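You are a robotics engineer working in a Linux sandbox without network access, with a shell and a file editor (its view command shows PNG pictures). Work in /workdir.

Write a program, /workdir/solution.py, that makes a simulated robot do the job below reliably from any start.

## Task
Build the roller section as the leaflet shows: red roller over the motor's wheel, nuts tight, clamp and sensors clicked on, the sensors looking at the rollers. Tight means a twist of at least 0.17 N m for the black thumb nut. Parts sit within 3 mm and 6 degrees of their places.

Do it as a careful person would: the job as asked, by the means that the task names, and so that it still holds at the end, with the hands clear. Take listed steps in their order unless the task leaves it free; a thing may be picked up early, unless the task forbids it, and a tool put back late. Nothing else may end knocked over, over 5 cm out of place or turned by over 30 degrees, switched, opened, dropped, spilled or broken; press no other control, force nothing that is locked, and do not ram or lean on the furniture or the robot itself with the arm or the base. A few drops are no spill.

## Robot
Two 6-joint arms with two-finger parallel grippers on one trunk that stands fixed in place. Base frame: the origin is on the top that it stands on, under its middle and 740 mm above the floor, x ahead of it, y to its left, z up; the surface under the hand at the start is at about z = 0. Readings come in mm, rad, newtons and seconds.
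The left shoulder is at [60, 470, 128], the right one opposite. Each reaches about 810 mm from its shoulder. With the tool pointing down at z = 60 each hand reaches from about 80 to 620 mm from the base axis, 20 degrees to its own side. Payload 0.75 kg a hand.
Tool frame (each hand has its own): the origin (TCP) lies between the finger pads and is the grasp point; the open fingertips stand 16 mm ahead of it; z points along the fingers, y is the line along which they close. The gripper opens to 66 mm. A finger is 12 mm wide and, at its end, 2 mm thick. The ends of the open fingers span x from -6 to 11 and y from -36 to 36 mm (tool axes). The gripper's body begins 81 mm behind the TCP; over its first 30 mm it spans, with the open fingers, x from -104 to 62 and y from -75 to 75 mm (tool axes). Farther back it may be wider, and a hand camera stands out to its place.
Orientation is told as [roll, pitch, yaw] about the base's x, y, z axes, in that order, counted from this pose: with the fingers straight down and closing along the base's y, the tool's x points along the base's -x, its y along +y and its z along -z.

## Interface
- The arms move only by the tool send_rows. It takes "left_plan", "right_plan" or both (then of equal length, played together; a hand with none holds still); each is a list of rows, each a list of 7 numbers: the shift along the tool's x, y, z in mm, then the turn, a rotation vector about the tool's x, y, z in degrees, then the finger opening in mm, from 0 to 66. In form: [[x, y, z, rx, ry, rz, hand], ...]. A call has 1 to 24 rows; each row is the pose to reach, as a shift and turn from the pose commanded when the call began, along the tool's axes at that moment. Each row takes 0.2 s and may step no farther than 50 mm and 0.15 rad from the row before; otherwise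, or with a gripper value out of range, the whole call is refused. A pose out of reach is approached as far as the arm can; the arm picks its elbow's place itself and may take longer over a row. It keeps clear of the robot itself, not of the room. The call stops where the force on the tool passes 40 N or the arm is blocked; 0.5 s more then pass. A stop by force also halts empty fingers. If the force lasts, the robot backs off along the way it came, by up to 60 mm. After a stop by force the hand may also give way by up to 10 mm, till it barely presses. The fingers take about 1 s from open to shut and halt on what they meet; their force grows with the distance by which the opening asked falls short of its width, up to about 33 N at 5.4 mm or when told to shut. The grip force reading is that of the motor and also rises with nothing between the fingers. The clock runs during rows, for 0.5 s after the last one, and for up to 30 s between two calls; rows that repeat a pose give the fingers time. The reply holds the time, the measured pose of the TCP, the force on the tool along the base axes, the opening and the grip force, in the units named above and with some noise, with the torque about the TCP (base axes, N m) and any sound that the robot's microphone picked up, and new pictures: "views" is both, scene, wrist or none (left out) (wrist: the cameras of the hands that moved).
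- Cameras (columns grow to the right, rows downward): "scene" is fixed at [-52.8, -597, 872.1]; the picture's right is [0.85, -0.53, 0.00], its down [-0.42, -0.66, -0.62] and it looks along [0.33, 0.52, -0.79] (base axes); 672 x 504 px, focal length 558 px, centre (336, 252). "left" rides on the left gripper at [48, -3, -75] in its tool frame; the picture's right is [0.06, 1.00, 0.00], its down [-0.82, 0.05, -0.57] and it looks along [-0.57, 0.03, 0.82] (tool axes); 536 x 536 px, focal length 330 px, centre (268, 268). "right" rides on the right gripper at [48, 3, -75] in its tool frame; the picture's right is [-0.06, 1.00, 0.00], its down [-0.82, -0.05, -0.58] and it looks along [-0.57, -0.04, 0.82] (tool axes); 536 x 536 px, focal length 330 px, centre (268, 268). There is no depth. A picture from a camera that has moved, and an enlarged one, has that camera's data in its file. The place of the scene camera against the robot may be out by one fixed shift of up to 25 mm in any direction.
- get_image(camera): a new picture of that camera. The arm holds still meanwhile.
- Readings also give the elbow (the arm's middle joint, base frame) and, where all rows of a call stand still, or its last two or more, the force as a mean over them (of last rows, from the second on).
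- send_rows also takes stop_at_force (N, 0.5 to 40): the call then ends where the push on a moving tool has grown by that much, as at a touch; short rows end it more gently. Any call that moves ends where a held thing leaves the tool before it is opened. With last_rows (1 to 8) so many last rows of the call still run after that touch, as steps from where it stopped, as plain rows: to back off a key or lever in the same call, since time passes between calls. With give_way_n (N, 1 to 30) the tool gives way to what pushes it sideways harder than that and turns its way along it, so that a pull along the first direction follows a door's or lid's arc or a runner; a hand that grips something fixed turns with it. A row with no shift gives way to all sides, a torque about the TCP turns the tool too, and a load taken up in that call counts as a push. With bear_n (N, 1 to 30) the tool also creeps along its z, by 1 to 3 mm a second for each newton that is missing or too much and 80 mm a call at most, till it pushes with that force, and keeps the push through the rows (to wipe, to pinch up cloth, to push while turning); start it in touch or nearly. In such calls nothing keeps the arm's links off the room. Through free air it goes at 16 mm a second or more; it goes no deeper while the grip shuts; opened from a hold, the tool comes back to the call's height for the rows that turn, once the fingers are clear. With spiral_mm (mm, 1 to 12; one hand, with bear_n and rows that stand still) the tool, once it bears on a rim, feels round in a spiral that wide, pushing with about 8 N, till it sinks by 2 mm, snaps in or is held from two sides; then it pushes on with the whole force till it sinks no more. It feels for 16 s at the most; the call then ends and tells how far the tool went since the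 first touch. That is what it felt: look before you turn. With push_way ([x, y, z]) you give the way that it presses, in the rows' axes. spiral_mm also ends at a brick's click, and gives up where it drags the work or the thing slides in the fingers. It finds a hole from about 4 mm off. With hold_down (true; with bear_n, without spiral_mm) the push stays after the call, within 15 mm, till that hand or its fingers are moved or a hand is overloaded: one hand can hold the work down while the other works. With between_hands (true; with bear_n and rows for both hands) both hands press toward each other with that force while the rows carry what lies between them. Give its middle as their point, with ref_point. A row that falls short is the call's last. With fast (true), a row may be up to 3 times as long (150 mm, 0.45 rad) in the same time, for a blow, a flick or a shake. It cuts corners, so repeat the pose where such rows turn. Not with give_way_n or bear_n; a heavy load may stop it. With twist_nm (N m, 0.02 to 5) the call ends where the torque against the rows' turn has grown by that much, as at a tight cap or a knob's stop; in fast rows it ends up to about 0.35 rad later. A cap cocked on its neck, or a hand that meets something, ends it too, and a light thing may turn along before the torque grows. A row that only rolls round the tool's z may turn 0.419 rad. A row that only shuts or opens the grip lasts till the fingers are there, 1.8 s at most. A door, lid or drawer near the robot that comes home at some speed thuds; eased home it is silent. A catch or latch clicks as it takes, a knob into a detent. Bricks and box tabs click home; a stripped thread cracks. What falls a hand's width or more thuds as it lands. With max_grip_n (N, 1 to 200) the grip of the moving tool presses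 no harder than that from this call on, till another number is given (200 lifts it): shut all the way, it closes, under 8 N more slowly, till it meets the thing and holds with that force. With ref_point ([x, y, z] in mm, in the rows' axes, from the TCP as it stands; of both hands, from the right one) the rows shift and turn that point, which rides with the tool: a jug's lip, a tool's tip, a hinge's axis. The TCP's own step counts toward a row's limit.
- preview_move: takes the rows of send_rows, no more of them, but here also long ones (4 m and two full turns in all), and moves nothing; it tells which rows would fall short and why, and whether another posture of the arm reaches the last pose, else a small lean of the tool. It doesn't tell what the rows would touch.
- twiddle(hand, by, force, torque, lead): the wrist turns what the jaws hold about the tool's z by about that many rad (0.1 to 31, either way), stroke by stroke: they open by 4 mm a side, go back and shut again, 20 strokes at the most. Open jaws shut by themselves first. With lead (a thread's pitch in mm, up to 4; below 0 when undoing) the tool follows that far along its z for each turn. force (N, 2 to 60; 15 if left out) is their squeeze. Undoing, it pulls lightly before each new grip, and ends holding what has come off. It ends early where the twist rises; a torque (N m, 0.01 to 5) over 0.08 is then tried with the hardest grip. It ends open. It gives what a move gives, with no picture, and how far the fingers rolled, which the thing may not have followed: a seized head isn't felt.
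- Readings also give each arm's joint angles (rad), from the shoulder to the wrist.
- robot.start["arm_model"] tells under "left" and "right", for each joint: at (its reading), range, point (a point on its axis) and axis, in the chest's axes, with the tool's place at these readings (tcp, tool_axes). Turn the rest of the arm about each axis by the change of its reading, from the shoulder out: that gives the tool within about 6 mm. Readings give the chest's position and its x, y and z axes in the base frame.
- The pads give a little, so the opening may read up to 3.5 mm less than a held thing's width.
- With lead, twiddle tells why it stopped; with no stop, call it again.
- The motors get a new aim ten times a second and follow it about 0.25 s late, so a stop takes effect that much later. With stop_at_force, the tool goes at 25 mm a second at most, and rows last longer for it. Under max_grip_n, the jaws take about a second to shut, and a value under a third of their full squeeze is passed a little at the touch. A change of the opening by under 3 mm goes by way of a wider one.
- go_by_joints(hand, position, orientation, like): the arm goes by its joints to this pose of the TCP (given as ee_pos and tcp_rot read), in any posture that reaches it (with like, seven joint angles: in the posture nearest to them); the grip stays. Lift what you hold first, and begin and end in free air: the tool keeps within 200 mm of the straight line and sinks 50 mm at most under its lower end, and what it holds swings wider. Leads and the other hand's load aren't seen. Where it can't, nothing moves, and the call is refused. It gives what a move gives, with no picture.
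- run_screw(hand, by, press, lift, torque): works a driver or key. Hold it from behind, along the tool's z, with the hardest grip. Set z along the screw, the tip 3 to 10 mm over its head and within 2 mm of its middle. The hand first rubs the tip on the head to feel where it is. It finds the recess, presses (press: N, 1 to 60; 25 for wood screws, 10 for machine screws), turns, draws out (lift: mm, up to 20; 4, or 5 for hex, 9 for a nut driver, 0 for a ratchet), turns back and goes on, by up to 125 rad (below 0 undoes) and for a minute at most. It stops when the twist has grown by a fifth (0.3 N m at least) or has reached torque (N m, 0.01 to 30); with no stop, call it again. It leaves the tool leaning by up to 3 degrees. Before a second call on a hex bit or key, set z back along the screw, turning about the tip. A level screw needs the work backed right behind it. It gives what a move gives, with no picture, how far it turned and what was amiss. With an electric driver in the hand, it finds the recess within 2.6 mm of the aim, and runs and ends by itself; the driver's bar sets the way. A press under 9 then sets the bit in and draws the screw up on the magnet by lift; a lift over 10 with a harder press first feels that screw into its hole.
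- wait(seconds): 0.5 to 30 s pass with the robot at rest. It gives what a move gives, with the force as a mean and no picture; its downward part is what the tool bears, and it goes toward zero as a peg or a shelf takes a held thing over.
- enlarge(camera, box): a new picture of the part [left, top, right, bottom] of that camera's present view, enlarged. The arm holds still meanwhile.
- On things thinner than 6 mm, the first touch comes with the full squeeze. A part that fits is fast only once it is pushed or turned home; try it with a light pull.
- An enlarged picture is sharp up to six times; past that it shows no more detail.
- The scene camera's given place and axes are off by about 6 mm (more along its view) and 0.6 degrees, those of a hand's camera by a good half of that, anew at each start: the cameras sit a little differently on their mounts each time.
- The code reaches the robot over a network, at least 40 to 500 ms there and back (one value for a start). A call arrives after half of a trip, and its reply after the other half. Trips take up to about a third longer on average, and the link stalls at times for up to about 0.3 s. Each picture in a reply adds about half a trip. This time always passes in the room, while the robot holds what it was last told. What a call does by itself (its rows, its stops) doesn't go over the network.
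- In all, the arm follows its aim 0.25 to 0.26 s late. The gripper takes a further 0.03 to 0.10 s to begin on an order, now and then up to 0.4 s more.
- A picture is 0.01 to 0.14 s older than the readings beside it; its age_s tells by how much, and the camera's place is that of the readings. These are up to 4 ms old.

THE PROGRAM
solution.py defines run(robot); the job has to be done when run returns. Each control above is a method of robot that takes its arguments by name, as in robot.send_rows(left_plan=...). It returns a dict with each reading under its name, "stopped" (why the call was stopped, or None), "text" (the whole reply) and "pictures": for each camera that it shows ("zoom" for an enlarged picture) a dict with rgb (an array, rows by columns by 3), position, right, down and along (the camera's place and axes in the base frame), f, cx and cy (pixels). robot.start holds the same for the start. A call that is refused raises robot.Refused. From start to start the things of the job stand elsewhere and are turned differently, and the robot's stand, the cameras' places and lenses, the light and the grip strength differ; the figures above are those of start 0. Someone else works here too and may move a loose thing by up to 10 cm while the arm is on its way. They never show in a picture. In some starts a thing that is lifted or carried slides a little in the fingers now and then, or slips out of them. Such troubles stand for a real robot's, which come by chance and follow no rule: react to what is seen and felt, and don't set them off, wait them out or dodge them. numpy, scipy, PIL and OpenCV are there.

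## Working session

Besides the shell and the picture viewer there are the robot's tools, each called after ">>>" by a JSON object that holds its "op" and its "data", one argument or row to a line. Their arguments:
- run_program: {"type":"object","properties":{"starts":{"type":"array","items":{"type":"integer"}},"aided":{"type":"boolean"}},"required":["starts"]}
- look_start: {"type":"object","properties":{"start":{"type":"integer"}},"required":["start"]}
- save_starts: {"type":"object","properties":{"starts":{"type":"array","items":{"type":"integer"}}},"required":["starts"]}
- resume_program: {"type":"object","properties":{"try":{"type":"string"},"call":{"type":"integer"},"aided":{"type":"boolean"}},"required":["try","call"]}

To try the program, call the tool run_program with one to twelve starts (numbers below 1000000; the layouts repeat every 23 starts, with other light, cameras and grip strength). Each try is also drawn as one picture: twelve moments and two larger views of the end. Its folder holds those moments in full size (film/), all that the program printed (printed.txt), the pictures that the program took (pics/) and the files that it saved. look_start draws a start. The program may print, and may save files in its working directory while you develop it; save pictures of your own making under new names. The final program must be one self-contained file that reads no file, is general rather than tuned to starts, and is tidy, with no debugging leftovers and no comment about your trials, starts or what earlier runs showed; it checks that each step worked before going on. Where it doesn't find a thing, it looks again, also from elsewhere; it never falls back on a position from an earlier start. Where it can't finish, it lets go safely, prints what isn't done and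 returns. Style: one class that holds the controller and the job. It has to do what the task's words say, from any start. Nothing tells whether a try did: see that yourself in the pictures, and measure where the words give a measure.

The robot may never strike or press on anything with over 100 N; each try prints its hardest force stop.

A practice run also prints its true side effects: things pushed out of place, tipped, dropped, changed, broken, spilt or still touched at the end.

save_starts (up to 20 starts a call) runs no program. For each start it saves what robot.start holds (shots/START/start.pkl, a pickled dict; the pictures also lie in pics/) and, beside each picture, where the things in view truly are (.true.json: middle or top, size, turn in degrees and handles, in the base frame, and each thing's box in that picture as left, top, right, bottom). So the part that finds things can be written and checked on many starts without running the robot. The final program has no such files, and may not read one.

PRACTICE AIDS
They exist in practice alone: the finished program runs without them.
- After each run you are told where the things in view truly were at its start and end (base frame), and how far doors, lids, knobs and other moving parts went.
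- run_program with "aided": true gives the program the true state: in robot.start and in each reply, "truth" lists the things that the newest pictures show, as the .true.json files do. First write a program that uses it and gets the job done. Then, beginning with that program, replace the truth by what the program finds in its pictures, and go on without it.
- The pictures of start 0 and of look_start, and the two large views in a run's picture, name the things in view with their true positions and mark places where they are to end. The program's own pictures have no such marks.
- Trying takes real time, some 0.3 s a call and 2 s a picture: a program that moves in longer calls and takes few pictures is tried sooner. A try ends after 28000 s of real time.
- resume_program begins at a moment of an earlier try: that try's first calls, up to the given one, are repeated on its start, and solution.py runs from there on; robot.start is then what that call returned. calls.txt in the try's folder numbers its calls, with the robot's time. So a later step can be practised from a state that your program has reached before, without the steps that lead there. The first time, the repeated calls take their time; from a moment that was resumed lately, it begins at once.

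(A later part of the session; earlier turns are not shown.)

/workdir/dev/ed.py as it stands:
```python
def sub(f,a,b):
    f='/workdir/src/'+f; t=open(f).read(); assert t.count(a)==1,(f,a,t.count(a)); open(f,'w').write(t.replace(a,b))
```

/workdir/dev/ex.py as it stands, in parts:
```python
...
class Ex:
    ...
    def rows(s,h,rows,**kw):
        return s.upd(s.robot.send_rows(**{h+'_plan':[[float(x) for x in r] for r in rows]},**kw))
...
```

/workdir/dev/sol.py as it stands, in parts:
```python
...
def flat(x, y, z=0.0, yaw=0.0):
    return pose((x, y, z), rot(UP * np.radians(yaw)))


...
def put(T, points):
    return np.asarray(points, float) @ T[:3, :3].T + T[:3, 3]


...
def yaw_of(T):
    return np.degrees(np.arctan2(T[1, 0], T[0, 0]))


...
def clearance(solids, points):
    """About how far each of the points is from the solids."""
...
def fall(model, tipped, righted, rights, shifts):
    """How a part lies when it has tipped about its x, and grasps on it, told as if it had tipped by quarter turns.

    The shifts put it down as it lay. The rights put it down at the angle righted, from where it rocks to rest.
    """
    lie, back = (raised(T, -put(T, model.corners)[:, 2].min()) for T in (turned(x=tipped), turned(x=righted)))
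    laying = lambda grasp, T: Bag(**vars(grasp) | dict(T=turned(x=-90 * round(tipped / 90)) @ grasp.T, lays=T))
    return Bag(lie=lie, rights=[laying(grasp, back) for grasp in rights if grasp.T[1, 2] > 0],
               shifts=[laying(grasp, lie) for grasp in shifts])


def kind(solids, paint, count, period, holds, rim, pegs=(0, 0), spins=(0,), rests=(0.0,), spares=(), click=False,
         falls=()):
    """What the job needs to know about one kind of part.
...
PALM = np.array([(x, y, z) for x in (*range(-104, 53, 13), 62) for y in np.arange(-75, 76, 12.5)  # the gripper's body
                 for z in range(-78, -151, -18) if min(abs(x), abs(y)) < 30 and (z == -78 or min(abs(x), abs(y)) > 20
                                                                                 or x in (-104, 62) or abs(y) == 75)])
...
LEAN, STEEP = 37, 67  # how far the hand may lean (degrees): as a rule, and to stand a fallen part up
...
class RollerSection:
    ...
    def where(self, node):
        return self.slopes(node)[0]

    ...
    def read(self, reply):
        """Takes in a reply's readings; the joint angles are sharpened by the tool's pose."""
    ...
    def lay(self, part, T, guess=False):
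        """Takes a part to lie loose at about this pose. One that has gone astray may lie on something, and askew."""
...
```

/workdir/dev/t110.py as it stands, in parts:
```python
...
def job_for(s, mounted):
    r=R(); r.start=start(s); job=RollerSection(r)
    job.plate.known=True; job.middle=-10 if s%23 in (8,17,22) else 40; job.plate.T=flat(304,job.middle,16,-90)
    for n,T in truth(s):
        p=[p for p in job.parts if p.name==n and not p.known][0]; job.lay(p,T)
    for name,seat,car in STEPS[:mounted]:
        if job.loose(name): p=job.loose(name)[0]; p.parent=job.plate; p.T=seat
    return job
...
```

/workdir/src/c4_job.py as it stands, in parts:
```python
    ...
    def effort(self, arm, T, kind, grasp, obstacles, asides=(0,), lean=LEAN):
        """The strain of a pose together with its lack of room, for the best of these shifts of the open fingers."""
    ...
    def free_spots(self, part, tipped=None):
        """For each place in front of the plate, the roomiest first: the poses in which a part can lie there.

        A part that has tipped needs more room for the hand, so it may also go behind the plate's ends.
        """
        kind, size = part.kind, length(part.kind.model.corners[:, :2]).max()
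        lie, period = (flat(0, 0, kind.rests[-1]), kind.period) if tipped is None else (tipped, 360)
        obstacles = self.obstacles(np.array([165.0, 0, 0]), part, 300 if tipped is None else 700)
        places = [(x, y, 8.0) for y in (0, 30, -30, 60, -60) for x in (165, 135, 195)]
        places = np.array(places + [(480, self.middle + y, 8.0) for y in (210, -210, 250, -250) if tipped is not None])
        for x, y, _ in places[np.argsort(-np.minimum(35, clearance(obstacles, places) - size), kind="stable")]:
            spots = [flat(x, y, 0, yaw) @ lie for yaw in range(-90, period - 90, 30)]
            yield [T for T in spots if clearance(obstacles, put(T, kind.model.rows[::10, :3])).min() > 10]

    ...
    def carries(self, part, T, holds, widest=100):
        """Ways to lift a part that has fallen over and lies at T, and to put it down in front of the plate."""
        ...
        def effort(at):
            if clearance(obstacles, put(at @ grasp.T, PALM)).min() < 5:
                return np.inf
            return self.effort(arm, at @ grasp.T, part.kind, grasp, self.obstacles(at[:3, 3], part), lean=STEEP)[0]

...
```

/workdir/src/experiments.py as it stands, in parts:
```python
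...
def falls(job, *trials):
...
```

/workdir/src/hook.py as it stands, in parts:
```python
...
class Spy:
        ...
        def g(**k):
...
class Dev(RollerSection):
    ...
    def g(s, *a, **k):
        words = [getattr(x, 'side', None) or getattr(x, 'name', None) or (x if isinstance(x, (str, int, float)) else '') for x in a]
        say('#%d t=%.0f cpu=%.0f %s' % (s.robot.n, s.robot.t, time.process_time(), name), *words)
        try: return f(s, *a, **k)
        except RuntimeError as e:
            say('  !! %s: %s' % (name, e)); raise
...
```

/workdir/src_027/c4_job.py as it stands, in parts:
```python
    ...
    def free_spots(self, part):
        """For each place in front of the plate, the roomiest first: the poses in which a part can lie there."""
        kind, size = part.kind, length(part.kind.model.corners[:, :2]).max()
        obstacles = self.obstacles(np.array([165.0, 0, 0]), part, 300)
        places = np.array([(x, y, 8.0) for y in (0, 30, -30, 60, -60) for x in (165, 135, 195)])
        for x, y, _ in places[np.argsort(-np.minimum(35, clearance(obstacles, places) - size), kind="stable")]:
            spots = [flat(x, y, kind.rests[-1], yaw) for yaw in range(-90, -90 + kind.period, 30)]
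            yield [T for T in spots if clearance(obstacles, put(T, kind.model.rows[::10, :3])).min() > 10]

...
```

```bash
cd /workdir; cat dev/t110.py; cat src/c3_find.py; cat src/build.py
```

```text
from tools import *
class R: pass
def job_for(s, mounted):
    r=R(); r.start=start(s); job=RollerSection(r)
    job.plate.known=True; job.middle=-10 if s%23 in (8,17,22) else 40; job.plate.T=flat(304,job.middle,16,-90)
    for n,T in truth(s):
        p=[p for p in job.parts if p.name==n and not p.known][0]; job.lay(p,T)
    for name,seat,car in STEPS[:mounted]:
        if job.loose(name): p=job.loose(name)[0]; p.parent=job.plate; p.T=seat
    return job
tilt=lambda T: np.degrees(np.arccos(np.clip(-T[2,2],-1,1)))
for s,name,m,cases in ((7,'pink frame',3,[(462,238,-94,0),(462,238,86,0),(440,200,-80,0),(200,100,-90,0),(150,0,90,0)]),(7,'green frame',2,[(470,-140,-90,0),(440,-140,90,0),(430,-100,100,0),(470,-60,-90,0)]),
                       (7,'nut',7,[(400,-250,y,k) for y in (0,120,300) for k in (0,1)]+[(180,0,30,0),(430,100,30,0)])):
    for x,y,yaw,k in cases:
        job=job_for(s,m); p=([p for p in job.parts if p.name==name and p.parent is None])[0]; p.astray=True; job.lay(p,flat(x,y,0,yaw)@p.kind.falls[k].lie); t0=time.time()
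        try: w=job.choose([p],job.plate.T@STEPS[m][1])
        except RuntimeError as e: print(name,x,y,yaw,k,e); continue
        T=p.T@w.grasp.T; U=w.spot@w.grasp.T
        print(name,x,y,yaw,k,w.arm.side,'cost %.1f'%w.cost,'tilt %.0f cam %s q %s'%(tilt(T),'up' if T[2,0]>0 else 'down',job.reaches(w.arm,T)),'RIGHT' if w.spot[2,2]>p.T[2,2]+.3 else 'shift','-> %s yaw %.0f tilt %.0f q %s palm %.0f'%(w.spot[:2,3].round(),yaw_of(w.spot),tilt(U),job.reaches(w.arm,U),put(U,PALM)[:,2].min()),'%.1fs'%(time.time()-t0))
print(job.arms[0].chain.limits)
    # ------------------------------------------------------------ finding things
    def see_fingers(self, arm, picture):
        """The fingers' edges tell where the camera sits on the hand."""
        return self.observe(arm, picture, arm.tool, 0.65)

    def find_plate(self):
        """Finds the plate, at first or after it has been lost from sight."""
        arm, plate, last = self.arms[0], self.plate, self.plate.T
        near = [flat(x, y) @ last for x, y in ((0, 0), (20, 0), (-20, 0), (0, 20), (0, -20)) if plate.known]
        for at in ((300, 30, 0), (300, 130, 0), (300, -40, 0), (200, 30, 0), (400, 100, 0)):
            if not self.view(arm, np.array(at, float), 330, -10):
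                continue
            picture = self.look(arm)
            for T in near + spot(picture, self.where(arm.camera), likeness(picture), self.scene(arm)[:1], PLATE)[:3]:
                self.restart(plate, None, T, spread((60, 60, 0.1), (0.02, 0.02, 10)))
                if self.observe(arm, picture, plate, 0.75, spread(8, 3)):
                    self.middle = self.middle if plate.known else plate.T[1, 3]
                    plate.known, plate.astray = True, False
                    return
            plate.T = last
        raise RuntimeError("the plate wasn't found")

    def calibrate(self, arm):
        """Looks at the plate from several sides, which shows the arm's errors."""
        good = 0
        for along, distance, yaw, pitch, lean in ((40, 300, 10, 0, 0), (90, 210, 25, -5, -15), (110, 190, 0, 15, 10),
                                                  (60, 200, 90, 0, 0), (80, 230, 120, -20, 0), (90, 190, -60, 0, 0),
                                                  (130, 170, -90, 0, 15), (20, 170, 10, 0, -15)):
            at = put(self.where(self.plate), (-arm.sign * along, 0, 0))
            if self.view(arm, at, distance, -arm.sign * yaw, (pitch, pitch - 10, pitch + 10), arm.sign * lean):
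                picture = self.look(arm)
                if good in (0, 4):
                    self.see_fingers(arm, picture)
                good += self.observe(arm, picture, self.plate, 0.7)
        if good < 4:
            raise RuntimeError(f"the {arm.side} camera doesn't make out the plate")

    def lay(self, part, T, guess=False):
        """Takes a part to lie loose at about this pose. One that has gone astray may lie on something, and askew."""
        rest = settled(part.kind, T) if part.astray and not guess else None
        askew, T = (part.astray, T) if rest is None else (False, rest)
        up, turn = (4, (5, 5, 12)) if askew else (0.3 + np.ptp(part.kind.rests) / 3, (0.2, 0.2, 5))
        level, along = 4 + 6 * part.astray, np.ptp(part.kind.model.corners, axis=0) * (0.05, 0.05, 0)
        self.restart(part, None, T, level_spread(T, (level, level, up), turn) + spread(along, 0))
        part.known = True

    def in_sight(self, arm, picture, part):
        T = self.relative(part, arm.camera)[0]
        return in_sight(picture, part.kind.model, T, self.scene(arm, part))

    def taken(self, kind, T):
        """Whether a part of this kind at this pose would be where a known one is."""
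        points = put(T, kind.model.rows[::10, :3])
        return any((clearance(part.kind.model.solids, put(inv(self.where(part)), points)) < 3).mean() > 0.25
                   for part in self.parts if part.known)

    def over_plate(self, T):
        x, y, z = put(inv(self.plate.T), T[:3, 3])
        return abs(x) < 185 and -60 < y < 80 and z > -5

    def cradles(self, name):
        """The places in the tray where a steel roller may lie, going by the red one."""
        reds = self.loose("red roller") if name == "steel roller" else []
        return [flat(*red.T[:2, 3], ON_TRAY, yaw_of(red.T)) @ T for red in reds for T in CRADLES]

    def hunches(self, part):
        """Where a part may lie that its colour doesn't give away: on the tray, or on the plate where it was lost."""
        below = flat(*part.T[:2, 3], PLATE_TOP + part.kind.rests[-1], yaw_of(part.T))
        around = [flat(x, y) @ below for x in range(-40, 41, 20) for y in range(-40, 41, 20)]
        return self.cradles(part.name) + [T for T in [part.T] + around if part.astray and self.over_plate(T)]

    def try_out(self, arm, picture, part, T):
        """By how much a picture bears out that a part lies at about this pose, and the pose that fits best."""
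        trial = Bag(**vars(part))
        self.lay(trial, T, guess=True)
        barred = self.taken(part.kind, T) or clearance(self.keep_off(), T[None, :3, 3])[0] < 0
        if barred or self.in_sight(arm, picture, trial) < 0.75:
            return 0.0, T
        found = self.measure(arm, picture, trial)
        seen = self.where(arm.camera) @ found.T
        margin = found.support * (found.count > 8) - (0.52 if found.count > 50 and found.T[2, 3] < NEAR else 0.62)
        if part.astray:
            return margin * np.exp(-abs(seen[2, 3] - T[2, 3]) / 6), seen
        return margin, flat(*seen[:2, 3], T[2, 3], yaw_of(seen))

    def notice(self, arm, picture, names):
        """Adds the missing parts of these kinds that a picture shows; for a single kind it looks harder."""
        alike = functools.cache(lambda sense: sense(picture))
        for name, sense in itertools.product(names, (likeness, oddness) if len(names) == 1 else (likeness,)):
            missing = sorted(self.missing([name]), key=lambda part: part.astray)
            if missing:
                lost = [part.T[:3, 3] for part in missing if part.astray]
                guesses = spot(picture, self.where(arm.camera), alike(sense), self.scene(arm), KINDS[name], lost)
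                guesses += self.hunches(missing[-1]) if sense is likeness else []
                fits = [self.try_out(arm, picture, missing[-1], T) for T in guesses]
                for margin, T in sorted(fits, key=lambda found: -found[0]):
                    if missing and margin > 0 and not self.taken(KINDS[name], T):
                        self.lay(missing.pop(), T)

    def review(self, arm, picture):
        """Forgets the loose parts that a picture should show from near by but doesn't, and looks for them."""
        for part in self.loose():
            if self.relative(part, arm.camera)[0][2, 3] < NEAR and self.in_sight(arm, picture, part) > 0.75:
                self.lay(part, part.T)
                part.known = self.observe(arm, picture, part, 0.44)
        self.notice(arm, picture, KINDS)

    def face(self, arm, picture, part):
        """Of the two ways round that a part may lie, takes the one that the picture bears out better."""
        lies, supports = [part.T, part.T @ turned(z=180)], []
        for T in lies:
            self.lay(part, T)
            supports.append(self.measure(arm, picture, part).support)
        self.lay(part, lies[np.argmax(supports)])

    def search(self, names, places, distance=320):
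        """Looks at one place after the other, until all parts of these kinds are known."""
        for x, y, yaw in places:
            if not self.missing(names):
                break
            arm = self.arms[int(y < 0)]
            if self.view(arm, np.array([x, y, 0.0]), distance, -arm.sign * yaw):
                picture = self.look(arm)
                self.observe(arm, picture, self.plate, 0.75)
                self.notice(arm, picture, names)

    def seek(self, name):
        """Looks for the missing parts of a kind where they were last; if none is at hand, wherever they may be."""
        for part in self.missing([name]):
            for yaw, distance in ((0, 320), (60, 210)) if part.T[0, 3] else ():
                self.search([name], [(*part.T[:2, 3], yaw)], distance)
        likely = [((*T[:2, 3], 30), 210) for T in self.cradles(name)]
        for place, distance in likely + [((x, sign * y, yaw), 320) for sign in (-1, 1) for x, y, yaw in PLACES]:
            if not self.loose(name):
                self.search([name], [place], distance)
        if not self.loose(name):
            raise RuntimeError(f"no {name} is found")
        for part in self.loose(name):
            if part.astray and name == "nut" and not self.over_plate(part.T):  # a close look tells which side is up
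                part.known = False
                self.search([name], [(*part.T[:2, 3], yaw) for yaw in (0, 60)], 190)
                part.known = True

    def survey(self):
        for sign in (-1, 1):
            self.search(KINDS, [(x, sign * y, yaw) for x, y, yaw in PLACES[:4]])
        self.search(KINDS, [(x, sign * y, yaw) for sign in (1, -1) for x, y, yaw in PLACES[4:]])

import sys
parts=['a_geometry.py','ab_models.py','b_vision.py','bb_spot.py','c1_belief.py','c2_move.py','c3_find.py','c4_job.py']
import os
src=''.join(open('/workdir/src/'+p).read() for p in parts if os.path.exists('/workdir/src/'+p))
open('/workdir/dev/sol.py','w').write(src)
if len(sys.argv)>1:
    mode=sys.argv[1]
    if mode=='final': open('/workdir/solution.py','w').write(src)
    else: open('/workdir/solution.py','w').write("import os\nos.environ['OMP_NUM_THREADS']='1';os.environ['OPENBLAS_NUM_THREADS']='1'\n"+src+'\n\nDEV='+repr(sys.argv[2:])+'\n'+open('/workdir/src/hook.py').read().replace("exec(open('/workdir/src/experiments.py').read())",open('/workdir/src/experiments.py').read()))
```

```bash
cd /workdir/src; cat > /tmp/e1.py <<'EOF'
from ed import sub
sub('/workdir/src/c4_job.py','''        """For each place in front of the plate, the roomiest first: the poses in which a part can lie there.

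        A part that has tipped needs more room for the hand, so it may also go behind the plate's ends.
        """
''','''        """For each place in front of the plate, the roomiest first: the poses in which a part can lie there."""
''')
sub('/workdir/src/c4_job.py','''part, 300 if tipped is None else 700)
        places = [(x, y, 8.0) for y in (0, 30, -30, 60, -60) for x in (165, 135, 195)]
        places = np.array(places + [(480, self.middle + y, 8.0) for y in (210, -210, 250, -250) if tipped is not None])
''','''part, 300)
        places = np.array([(x, y, 8.0) for y in (0, 30, -30, 60, -60) for x in (165, 135, 195)])
''')
EOF
cat ../dev/ed.py; PYTHONPATH=/workdir/dev python /tmp/e1.py; python build.py; cd ../dev; cat > t111.py <<'EOF'
exec(open('t110.py').read().split("for s,name,m,cases")[0])
s,name,m=7,'pink frame',3
job=job_for(s,m)
for p in job.parts:
    if p.known: print(p.name, job.where(p)[:3,3].round(), round(yaw_of(job.where(p))))
for x,y,yaw,k in [(462,238,-94,0),(462,238,86,0),(440,200,-80,0),(200,100,-90,0),(150,0,90,0)]:
    job=job_for(s,m); p=([p for p in job.parts if p.name==name and p.parent is None])[0]; p.astray=True; job.lay(p,flat(x,y,0,yaw)@p.kind.falls[k].lie)
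    f=p.kind.falls[0]
    obstacles = job.obstacles(np.array([300.0, 0, 0]), p, 700)
    def eff(arm,g,at):
        if clearance(obstacles, put(at @ g.T, PALM)).min() < 5: return 'palm'
        return '%.1f'%job.effort(arm, at @ g.T, p.kind, g, job.obstacles(at[:3, 3], p), lean=STEEP)[0]
    print(x,y,yaw)
    for arm in job.arms:
        print('  ',arm.side,'rights',[eff(arm,g,p.T) for g in f.rights],'shifts',[eff(arm,g,p.T) for g in f.shifts])
    print('   n shifts',len(job.carries(p,p.T,f.shifts,180)))
# where can it be righted?
for x in (135,165,195):
  for y in (-60,0,60,120):
    out=[]
    for yaw in range(-90,270,30):
        T=flat(x,y,0,yaw)@f.lie
        if clearance(obstacles, put(T, p.kind.model.rows[::10, :3])).min() < 10: continue
        es=[(eff(arm,g,T),arm.side[0]) for arm in job.arms for g in f.rights]
        es=[(float(e),a) for e,a in es if e not in('palm','inf')]
        if es: out.append((yaw,min(es)))
    print('lie',x,y,out)
    out=[]
    for yaw in range(-90,270,30):
        T=flat(x,y,0,yaw)@f.rights[0].lays
        if clearance(obstacles, put(T, p.kind.model.rows[::10, :3])).min() < 10: continue
        es=[(eff(arm,g,T),arm.side[0]) for arm in job.arms for g in f.rights]
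        es=[(float(e),a) for e,a in es if e not in('palm','inf')]
        if es: out.append((yaw,min(es)))
    print('  up',x,y,out)
EOF
timeout 300 python t111.py
```

```text
def sub(f,a,b):
    f='/workdir/src/'+f; t=open(f).read(); assert t.count(a)==1,(f,a,t.count(a)); open(f,'w').write(t.replace(a,b))
pink frame [473. 236.   0.] -92
green frame [339.  40.  16.] -90
rail [297. 270.   0.] -6
rail [ 235. -206.    0.] -2
stop [530. 495.   0.] -127
stop [ 460. -414.    0.] -50
red roller [369. 386.  15.] -112
clamp [304.  84.  16.] -90
motor [304. 116.  16.] -90
steel roller [295. 470.  15.] -112
steel roller [276. 424.  15.] -112
steel roller [257. 377.  15.] -112
steel roller [388. 432.  15.] -112
steel roller [350. 339.  15.] -112
nut [ 418. -246.    0.] 103
nut [ 414. -327.    0.] 79
462 238 -94
   left rights ['inf', 'inf', 'inf', 'inf', 'palm', 'palm'] shifts ['0.6', '1.3']
   right rights ['inf', 'inf', 'inf', 'inf', 'palm', 'palm'] shifts ['inf', 'inf']
   n shifts 25
462 238 86
   left rights ['palm', 'palm', 'palm', 'palm', 'palm', 'palm'] shifts ['palm', 'palm']
   right rights ['palm', 'palm', 'palm', 'palm', 'palm', 'palm'] shifts ['palm', 'palm']
   n shifts 0
440 200 -80
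   left rights ['palm', 'palm', 'palm', 'palm', 'palm', 'palm'] shifts ['0.7', '1.9']
   right rights ['palm', 'palm', 'palm', 'palm', 'palm', 'palm'] shifts ['inf', 'inf']
   n shifts 25
200 100 -90
   left rights ['3.4', 'palm', 'palm', '3.2', 'palm', 'palm'] shifts ['0.4', 'inf']
   right rights ['4.4', 'palm', 'palm', '4.7', 'palm', 'palm'] shifts ['inf', 'inf']
   n shifts 16
150 0 90
   left rights ['3.2', 'palm', 'palm', 'palm', 'palm', 'palm'] shifts ['2.0', '0.4']
   right rights ['3.2', 'palm', 'palm', 'palm', 'palm', 'palm'] shifts ['0.4', '2.0']
   n shifts 50
lie 135 -60 []
  up 135 -60 [(240, (3.8, 'r'))]
lie 135 0 [(90, (2.7, 'l'))]
  up 135 0 [(-90, (3.8, 'l')), (-60, (3.7, 'l')), (240, (3.7, 'r'))]
lie 135 60 []
  up 135 60 [(-90, (3.9, 'l')), (-60, (3.8, 'l')), (60, (3.8, 'l')), (240, (3.6, 'r'))]
lie 135 120 [(-90, (2.6, 'l'))]
  up 135 120 [(-90, (4.1, 'l')), (-60, (3.9, 'l')), (90, (3.7, 'l'))]
lie 165 -60 []
  up 165 -60 []
lie 165 0 []
  up 165 0 [(-90, (4.1, 'l'))]
lie 165 60 []
  up 165 60 [(-90, (4.7, 'l'))]
lie 165 120 [(-90, (2.5, 'l'))]
  up 165 120 [(-90, (4.8, 'l')), (90, (3.4, 'l'))]
lie 195 -60 []
  up 195 -60 []
lie 195 0 []
  up 195 0 []
lie 195 60 []
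  up 195 60 [(90, (4.5, 'r'))]
lie 195 120 []
  up 195 120 []Traceback (most recent call last):
  File "/tmp/e1.py", line 2, in <module>
    sub('/workdir/src/c4_job.py','''        """For each place in front of the plate, the roomiest first: the poses in which a part can lie there.
    ~~~^^^^^^^^^^^^^^^^^^^^^^^^^^^^^^^^^^^^^^^^^^^^^^^^^^^^^^^^^^^^^^^^^^^^^^^^^^^^^^^^^^^^^^^^^^^^^^^^^^^^^^^^^^^^^^^^^^^^^^^^^^^^^^^^^^^^^^^^^^
    
    
    ...<2 lines>...
    ''','''        """For each place in front of the plate, the roomiest first: the poses in which a part can lie there."""
    ^^^^^^^^^^^^^^^^^^^^^^^^^^^^^^^^^^^^^^^^^^^^^^^^^^^^^^^^^^^^^^^^^^^^^^^^^^^^^^^^^^^^^^^^^^^^^^^^^^^^^^^^^^^^^^^^^^^^^^^
    ''')
    ^^^^
  File "/workdir/dev/ed.py", line 2, in sub
    f='/workdir/src/'+f; t=open(f).read(); assert t.count(a)==1,(f,a,t.count(a)); open(f,'w').write(t.replace(a,b))
                           ~~~~^^^
FileNotFoundError: [Errno 2] No such file or directory: '/workdir/src//workdir/src/c4_job.py'
```

```bash
cd /workdir/src; cat > /tmp/e1.py <<'EOF'
from ed import sub
sub('c4_job.py','''        A part that has tipped needs more room for the hand, so it may also go behind the plate's ends.
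''','''        A part that has tipped needs more room for the hand, so it may also go farther to the side.
''')
sub('c4_job.py','''part, 300 if tipped is None else 700)
        places = [(x, y, 8.0) for y in (0, 30, -30, 60, -60) for x in (165, 135, 195)]
        places = np.array(places + [(480, self.middle + y, 8.0) for y in (210, -210, 250, -250) if tipped is not None])
''','''part, 300)
        places = [(x, y, 8.0) for y in (0, 30, -30, 60, -60) for x in (165, 135, 195)]
        places = np.array(places + [(140, y, 8.0) for y in (120, -120, 90, -90) if tipped is not None])
''')
EOF
PYTHONPATH=/workdir/dev python /tmp/e1.py; python build.py; cd ../dev; timeout 500 python t110.py
```

```text
pink frame 462 238 -94 0 left cost 9.1 tilt 8 cam down q [ 0.56  0.41  1.68 -0.09  0.93 -1.03] shift -> [140. 120.] yaw -90 tilt 8 q [ 1.44  0.2   2.02 -0.18  0.92 -0.02] palm 99 5.2s
pink frame 462 238 86 0 the pink frame is out of reach
pink frame 440 200 -80 0 left cost 9.3 tilt 8 cam down q [ 0.68  0.44  1.63 -0.13  0.98 -0.65] shift -> [140. 120.] yaw -90 tilt 8 q [ 1.44  0.2   2.02 -0.18  0.92 -0.02] palm 99 4.9s
pink frame 200 100 -90 0 left cost 7.6 tilt 33 cam up q [ 1.67  0.34  2.   -0.71  1.   -1.02] RIGHT -> [135.  30.] yaw -90 tilt 66 q [ 1.02  0.8   1.29  0.92  1.79 -2.28] palm 40 3.4s
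pink frame 150 0 90 0 left cost 13.4 tilt 8 cam down q [1.31 0.56 1.43 0.15 1.2  2.82] shift -> [140. 120.] yaw -90 tilt 8 q [ 1.44  0.2   2.02 -0.18  0.92 -0.02] palm 99 29.7s
green frame 470 -140 -90 0 right cost 13.3 tilt 8 cam down q [ 0.72  0.6   1.35 -0.11  1.08  2.33] shift -> [135.   0.] yaw 90 tilt 8 q [ 1.34  0.56  1.42  0.15  1.2  -0.29] palm 99 14.2s
green frame 440 -140 90 0 right cost 9.6 tilt 8 cam down q [ 0.68  0.73  1.13  0.09  1.41 -0.92] shift -> [135.  30.] yaw 90 tilt 8 q [ 1.36  0.66  1.24  0.15  1.27 -0.26] palm 99 6.8s
green frame 430 -100 100 0 right cost 10.4 tilt 8 cam down q [ 0.75  0.82  0.95  0.08  1.49 -1.  ] shift -> [135.  30.] yaw 90 tilt 8 q [ 1.36  0.66  1.24  0.15  1.27 -0.26] palm 99 7.1s
green frame 470 -60 -90 0 right cost 14.3 tilt 8 cam down q [ 0.83  0.82  0.95 -0.11  1.27  2.42] shift -> [135.   0.] yaw 90 tilt 8 q [ 1.34  0.56  1.42  0.15  1.2  -0.29] palm 99 13.4s
nut 400 -250 0 0 right cost 6.8 tilt 35 cam up q [0.25 0.29 2.08 0.87 0.81 1.19] RIGHT -> [195.  60.] yaw 90 tilt 45 q [ 1.59  0.81  1.2  -0.83  1.27  1.91] palm 32 4.1s
nut 400 -250 0 1 right cost 6.7 tilt 35 cam up q [0.28 0.3  2.08 0.88 0.8  1.2 ] RIGHT -> [195.  60.] yaw 90 tilt 45 q [ 1.58  0.81  1.2  -0.83  1.27  1.9 ] palm 34 3.9s
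nut 400 -250 120 0 right cost 6.9 tilt 0 cam down q [0.57 0.38 1.77 0.   0.99 0.05] shift -> [ 140. -120.] yaw 150 tilt 0 q [1.34 0.25 1.97 0.   0.92 0.29] palm 99 9.2s
nut 400 -250 120 1 right cost 6.4 tilt 0 cam down q [0.57 0.36 1.82 0.   0.97 0.05] shift -> [ 140. -120.] yaw 150 tilt 0 q [1.34 0.24 2.01 0.   0.89 0.29] palm 96 10.7s
nut 400 -250 300 0 right cost 7.9 tilt 0 cam down q [0.57 0.33 1.85 0.   0.96 0.05] shift -> [ 140. -120.] yaw -60 tilt 0 q [1.36 0.21 2.04 0.   0.89 0.83] palm 99 4.8s
nut 400 -250 300 1 right cost 8.7 tilt 0 cam down q [0.57 0.36 1.82 0.   0.97 0.05] shift -> [135. -60.] yaw -60 tilt 0 q [1.38 0.39 1.77 0.   0.99 0.86] palm 96 5.1s
nut 180 0 30 0 right cost 8.0 tilt 0 cam down q [ 1.31  0.56  1.46 -0.    1.12 -0.78] shift -> [135. -30.] yaw 30 tilt 0 q [ 1.39  0.45  1.66 -0.    1.04 -0.7 ] palm 99 7.2s
nut 430 100 30 0 left cost 6.7 tilt 0 cam down q [ 0.79  0.75  1.11 -0.    1.28 -0.26] shift -> [140. 120.] yaw 30 tilt 0 q [1.34 0.25 1.97 0.   0.92 0.29] palm 99 5.5s
[[-3.05  3.05]
 [-1.82  1.22]
 [ 0.03  3.11]
 [-3.05  3.05]
 [-1.83  2.2 ]
 [-3.05  3.05]]
```

```bash
cd /workdir; grep -h "^DEV=" runs/031_start0/solution.py runs/030_start0/solution.py runs/028_start4/solution.py; for s in 0 1 2 3 4 5 6 7; do echo "-- $s"; tail -c 400 runs/031_start$s/printed.txt; echo; done; awk 'length>120{print FILENAME": "FNR}' src/a_*.py src/ab_*.py src/b*_*.py src/c*.py; cd dev; timeout 200 python plan_test.py $(seq 0 22) > /tmp/plan_new.txt; diff /tmp/plan_old.txt /tmp/plan_new.txt | head -30
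```

```text
DEV=['falls', 'green_frame:52:front', '/', 'pink_frame:-52', '/', 'green_frame:-52', '/', 'green_frame:-40:400:-60:70:10', '/', 'pink_frame:-40:330:120:80:-10', '/', 'green_frame:52:front', '/', 'pink_frame:-40:430:150:60:0', '/', 'green_frame:-40:290:0:80:0']
DEV=['falls', 'pink_frame:-52', '/', 'pink_frame:52', '/', 'green_frame:-52', '/', 'green_frame:52', '/', 'pink_frame:-52:front', '/', 'green_frame:52:front']
DEV=['falls', 'pink_frame:-35', '/', 'pink_frame:35', '/', 'green_frame:-35', '/', 'green_frame:35:front', '/', 'nut:90', '/', 'nut:180', '/', 'pink_frame:35:front', '/', 'nut:90']
-- 0
 right arm didn't get there: stopped in row 3 (right hand): the force on the tool passed its limit at 42 N (the readings are from after the stop); the commanded pose is now the measured one.
[2 the green frame has slid too]
Trying again, as the green frame has slid too far in the fingers.
[2 the green frame has slid too]
green_frame:52:front FAILED the green frame has slid too far in the fingers; 
-- 1
[3 the left arm didn't get ther]
Trying again, as the left arm didn't get there: out of reach.
[3 the left arm didn't get ther]
Trying again, as the left arm didn't get there: out of reach.
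[3 the left arm didn't get ther]
pink_frame:-52 FAILED the left arm didn't get there: out of reach; 
-- 2
green_frame:-52 ok; 
-- 3
[2 the green frame is out of re]
Trying again, as the green frame is out of reach.
[2 the green frame is out of re]
Trying again, as the green frame is out of reach.
[2 the green frame is out of re]
green_frame:-40:400:-60:70:10 FAILED the green frame is out of reach; 
-- 4
[3 the pink frame isn't gripped]
Trying again, as the pink frame isn't gripped as it should be.
[3 the pink frame isn't gripped]
Trying again, as the pink frame isn't gripped as it should be.
[3 no pink frame is found]
pink_frame:-40:330:120:80:-10 FAILED no pink frame is found; 
-- 5
[2 the left arm didn't get ther]
Trying again, as the left arm didn't get there: out of reach.
[2 the left arm didn't get ther]
Trying again, as the left arm didn't get there: out of reach.
[2 the left arm didn't get ther]
green_frame:52:front FAILED the left arm didn't get there: out of reach; 
-- 6
hand): the force on the tool passed its limit at 42 N (the readings are from after the stop); the commanded pose is now the measured one.
[3 the right arm didn't get the]
pink_frame:-40:430:150:60:0 FAILED the right arm didn't get there: stopped in row 4 (right hand): the force on the tool passed its limit at 40 N (the readings are from after the stop); the commanded pose is now the measured one; 
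-- 7
[2 no green frame is found]
Trying again, as no green frame is found.
[2 no green frame is found]
Trying again, as no green frame is found.
[2 no green frame is found]
green_frame:-40:290:0:80:0 FAILED no green frame is found; 
1,6c1,6
< 0 motor r cost 6.0 w 24 at [ 172. -265.] tilt 0 aside 0 foot 67 wall 1105 q [-0.16  2.5  -0.82] place tilt 0 RELAY [165.   0.] -90
< 0 clamp r cost 4.3 w 44 at [ 208. -378.] tilt 16 aside 0 foot 28 wall 1097 q [-0.16  2.5  -0.41] place tilt 16 
< 0 green frame r cost 2.2 w 8 at [ 471. -161.] tilt 16 aside 0 foot 337 wall 986 q [ 0.52  1.42 -1.1 ] place tilt 16 
< 0 pink frame l cost 0.9 w 8 at [488. 209.] tilt 0 aside 0 foot 338 wall 213 q [ 0.59  1.28 -0.98] place tilt 0 
< 0 nut r cost 1.0 w 24 at [ 401. -285.] tilt 0 aside 0 foot 223 wall 1023 q [ 0.29  1.9  -0.55] place tilt 0 
< 0 nut r cost 1.0 w 24 at [ 417. -237.] tilt 0 aside 0 foot 269 wall 1001 q [ 0.4   1.72 -0.31] place tilt 0 
---
> 0 motor r cost 6.0 w 24 at [ 172. -265.] tilt 0 aside 0 foot 67 wall 1105 q [-0.16  2.5  -0.82] place tilt 0 RELAY [165.   0.] -90 0.5s
> 0 clamp r cost 4.3 w 44 at [ 208. -378.] tilt 16 aside 0 foot 28 wall 1097 q [-0.16  2.5  -0.41] place tilt 16  0.2s
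> 0 green frame r cost 2.2 w 8 at [ 471. -161.] tilt 16 aside 0 foot 337 wall 986 q [ 0.52  1.42 -1.1 ] place tilt 16  0.1s
> 0 pink frame l cost 0.9 w 8 at [488. 209.] tilt 0 aside 0 foot 338 wall 213 q [ 0.59  1.28 -0.98] place tilt 0  0.1s
> 0 nut r cost 1.0 w 24 at [ 401. -285.] tilt 0 aside 0 foot 223 wall 1023 q [ 0.29  1.9  -0.55] place tilt 0  0.1s
> 0 nut r cost 1.0 w 24 at [ 417. -237.] tilt 0 aside 0 foot 269 wall 1001 q [ 0.4   1.72 -0.31] place tilt 0  0.1s
9,18c9,18
< 0 steel roller l cost 1.6 w 22 at [342. 434.] tilt 0 aside 0 foot 141 wall 126 q [ 0.02  2.29 -0.13] place tilt 16 
< 0 steel roller l cost 2.0 w 22 at [316. 338.] tilt 0 aside 0 foot 141 wall 129 q [0.03 2.28 0.21] place tilt 8 
< 0 steel roller l cost 1.9 w 22 at [233. 413.] tilt 0 aside 0 foot 45 wall 97 q [-0.3   2.63  0.06] place tilt 0 
< 0 steel roller l cost 1.7 w 22 at [246. 461.] tilt 0 aside 0 foot 41 wall 120 q [-0.28  2.62 -0.21] place tilt 0 
< 0 steel roller l cost 1.7 w 22 at [219. 365.] tilt 0 aside 0 foot 40 wall 81 q [-0.27  2.61  0.32] place tilt 0 
< 0 red roller l cost 1.6 w 22 at [329. 386.] tilt 0 aside 0 foot 144 wall 126 q [0.01 2.3  0.04] place tilt 0 
< 0 rail l cost 1.4 w 12 at [276. 269.] tilt 0 aside 0 foot 135 wall 138 q [0.06 2.26 0.6 ] place tilt 0 
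< 0 rail r cost 2.8 w 12 at [ 320. -181.] tilt 8 aside 0 foot 221 wall 1003 q [0.27 1.96 1.12] place tilt 8 
< 0 stop r cost 2.3 w 14 at [ 503. -376.] tilt 0 aside 0 foot 308 wall 1036 q [0.49 1.59 0.29] place tilt 0 
< 0 stop l cost 2.3 w 14 at [497. 509.] tilt 0 aside 0 foot 303 wall 113 q [ 0.45  1.66 -0.14] place tilt 0 
---
> 0 steel roller l cost 1.6 w 22 at [342. 434.] tilt 0 aside 0 foot 141 wall 126 q [ 0.02  2.29 -0.13] place tilt 16  0.4s
> 0 steel roller l cost 2.0 w 22 at [316. 338.] tilt 0 aside 0 foot 141 wall 129 q [0.03 2.28 0.21] place tilt 8  0.5s
> 0 steel roller l cost 1.9 w 22 at [233. 413.] tilt 0 aside 0 foot 45 wall 97 q [-0.3   2.63  0.06] place tilt 0  0.4s
> 0 steel roller l cost 1.7 w 22 at [246. 461.] tilt 0 aside 0 foot 41 wall 120 q [-0.28  2.62 -0.21] place tilt 0  0.4s
```

```bash
cd /workdir/dev; norm(){ sed -E 's/ [0-9.]+s$//; s/ +$//' $1; }; diff <(norm /tmp/plan_old.txt) <(norm /tmp/plan_new.txt) | head -30; wc -l /tmp/plan_old.txt /tmp/plan_new.txt; cd ../src; python build.py dev falls green_frame:52:front / pink_frame:-52 / green_frame:52 / pink_frame:52 / pink_frame:-52:front / green_frame:52:front / green_frame:-52 / pink_frame:52:front
```

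```text
83,84c83,84
< 4 green frame r cost 2.3 w 8 at [ 483. -147.] tilt 16 aside 0 foot 355 wall 977 q [ 0.58  1.32 -1.06] place tilt 16
< 4 pink frame l cost 0.5 w 8 at [484. 265.] tilt 0 aside 0 foot 310 wall 187 q [ 0.49  1.46 -1.17] place tilt 0
---
> 4 green frame r cost 2.4 w 8 at [ 483. -147.] tilt 16 aside 0 foot 355 wall 977 q [ 0.58  1.32 -1.06] place tilt 16
> 4 pink frame l cost 0.6 w 8 at [484. 265.] tilt 0 aside 0 foot 310 wall 187 q [ 0.49  1.46 -1.17] place tilt 0
203c203
< 10 green frame r cost 2.2 w 8 at [ 473. -152.] tilt 16 aside 0 foot 345 wall 982 q [ 0.54  1.38 -1.1 ] place tilt 16
---
> 10 green frame r cost 2.3 w 8 at [ 473. -152.] tilt 16 aside 0 foot 345 wall 982 q [ 0.54  1.38 -1.1 ] place tilt 16
217c217
< 10 stop r cost 3.6 w 14 at [ 558. -275.] tilt 0 aside 0 foot 363 wall 990 q [ 0.74  1.13 -2.19] place tilt 0
---
> 10 stop r cost 3.7 w 14 at [ 558. -275.] tilt 0 aside 0 foot 363 wall 990 q [ 0.74  1.13 -2.19] place tilt 0
243c243
< 12 green frame r cost 2.3 w 8 at [ 480. -155.] tilt 16 aside 0 foot 349 wall 981 q [ 0.56  1.35 -1.13] place tilt 16
---
> 12 green frame r cost 2.4 w 8 at [ 480. -155.] tilt 16 aside 0 foot 349 wall 981 q [ 0.56  1.35 -1.13] place tilt 16
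323c323
< 16 green frame r cost 2.3 w 8 at [ 480. -155.] tilt 16 aside 0 foot 349 wall 981 q [ 0.56  1.35 -1.13] place tilt 16
---
> 16 green frame r cost 2.4 w 8 at [ 480. -155.] tilt 16 aside 0 foot 349 wall 981 q [ 0.56  1.35 -1.13] place tilt 16
357c357
< 17 stop r cost 3.5 w 14 at [ 558. -328.] tilt 0 aside 0 foot 347 wall 963 q [ 0.68  1.25 -2.32] place tilt 0
---
> 17 stop r cost 3.6 w 14 at [ 558. -328.] tilt 0 aside 0 foot 347 wall 963 q [ 0.68  1.25 -2.32] place tilt 0
377c377
< 18 stop r cost 3.7 w 14 at [ 561. -346.] tilt 8 aside 0 foot 365 wall 1025 q [ 0.59  1.41 -0.02] place tilt 8
---
> 18 stop r cost 3.8 w 14 at [ 561. -346.] tilt 8 aside 0 foot 365 wall 1025 q [ 0.59  1.41 -0.02] place tilt 8
  460 /tmp/plan_old.txt
  460 /tmp/plan_new.txt
  920 total
```

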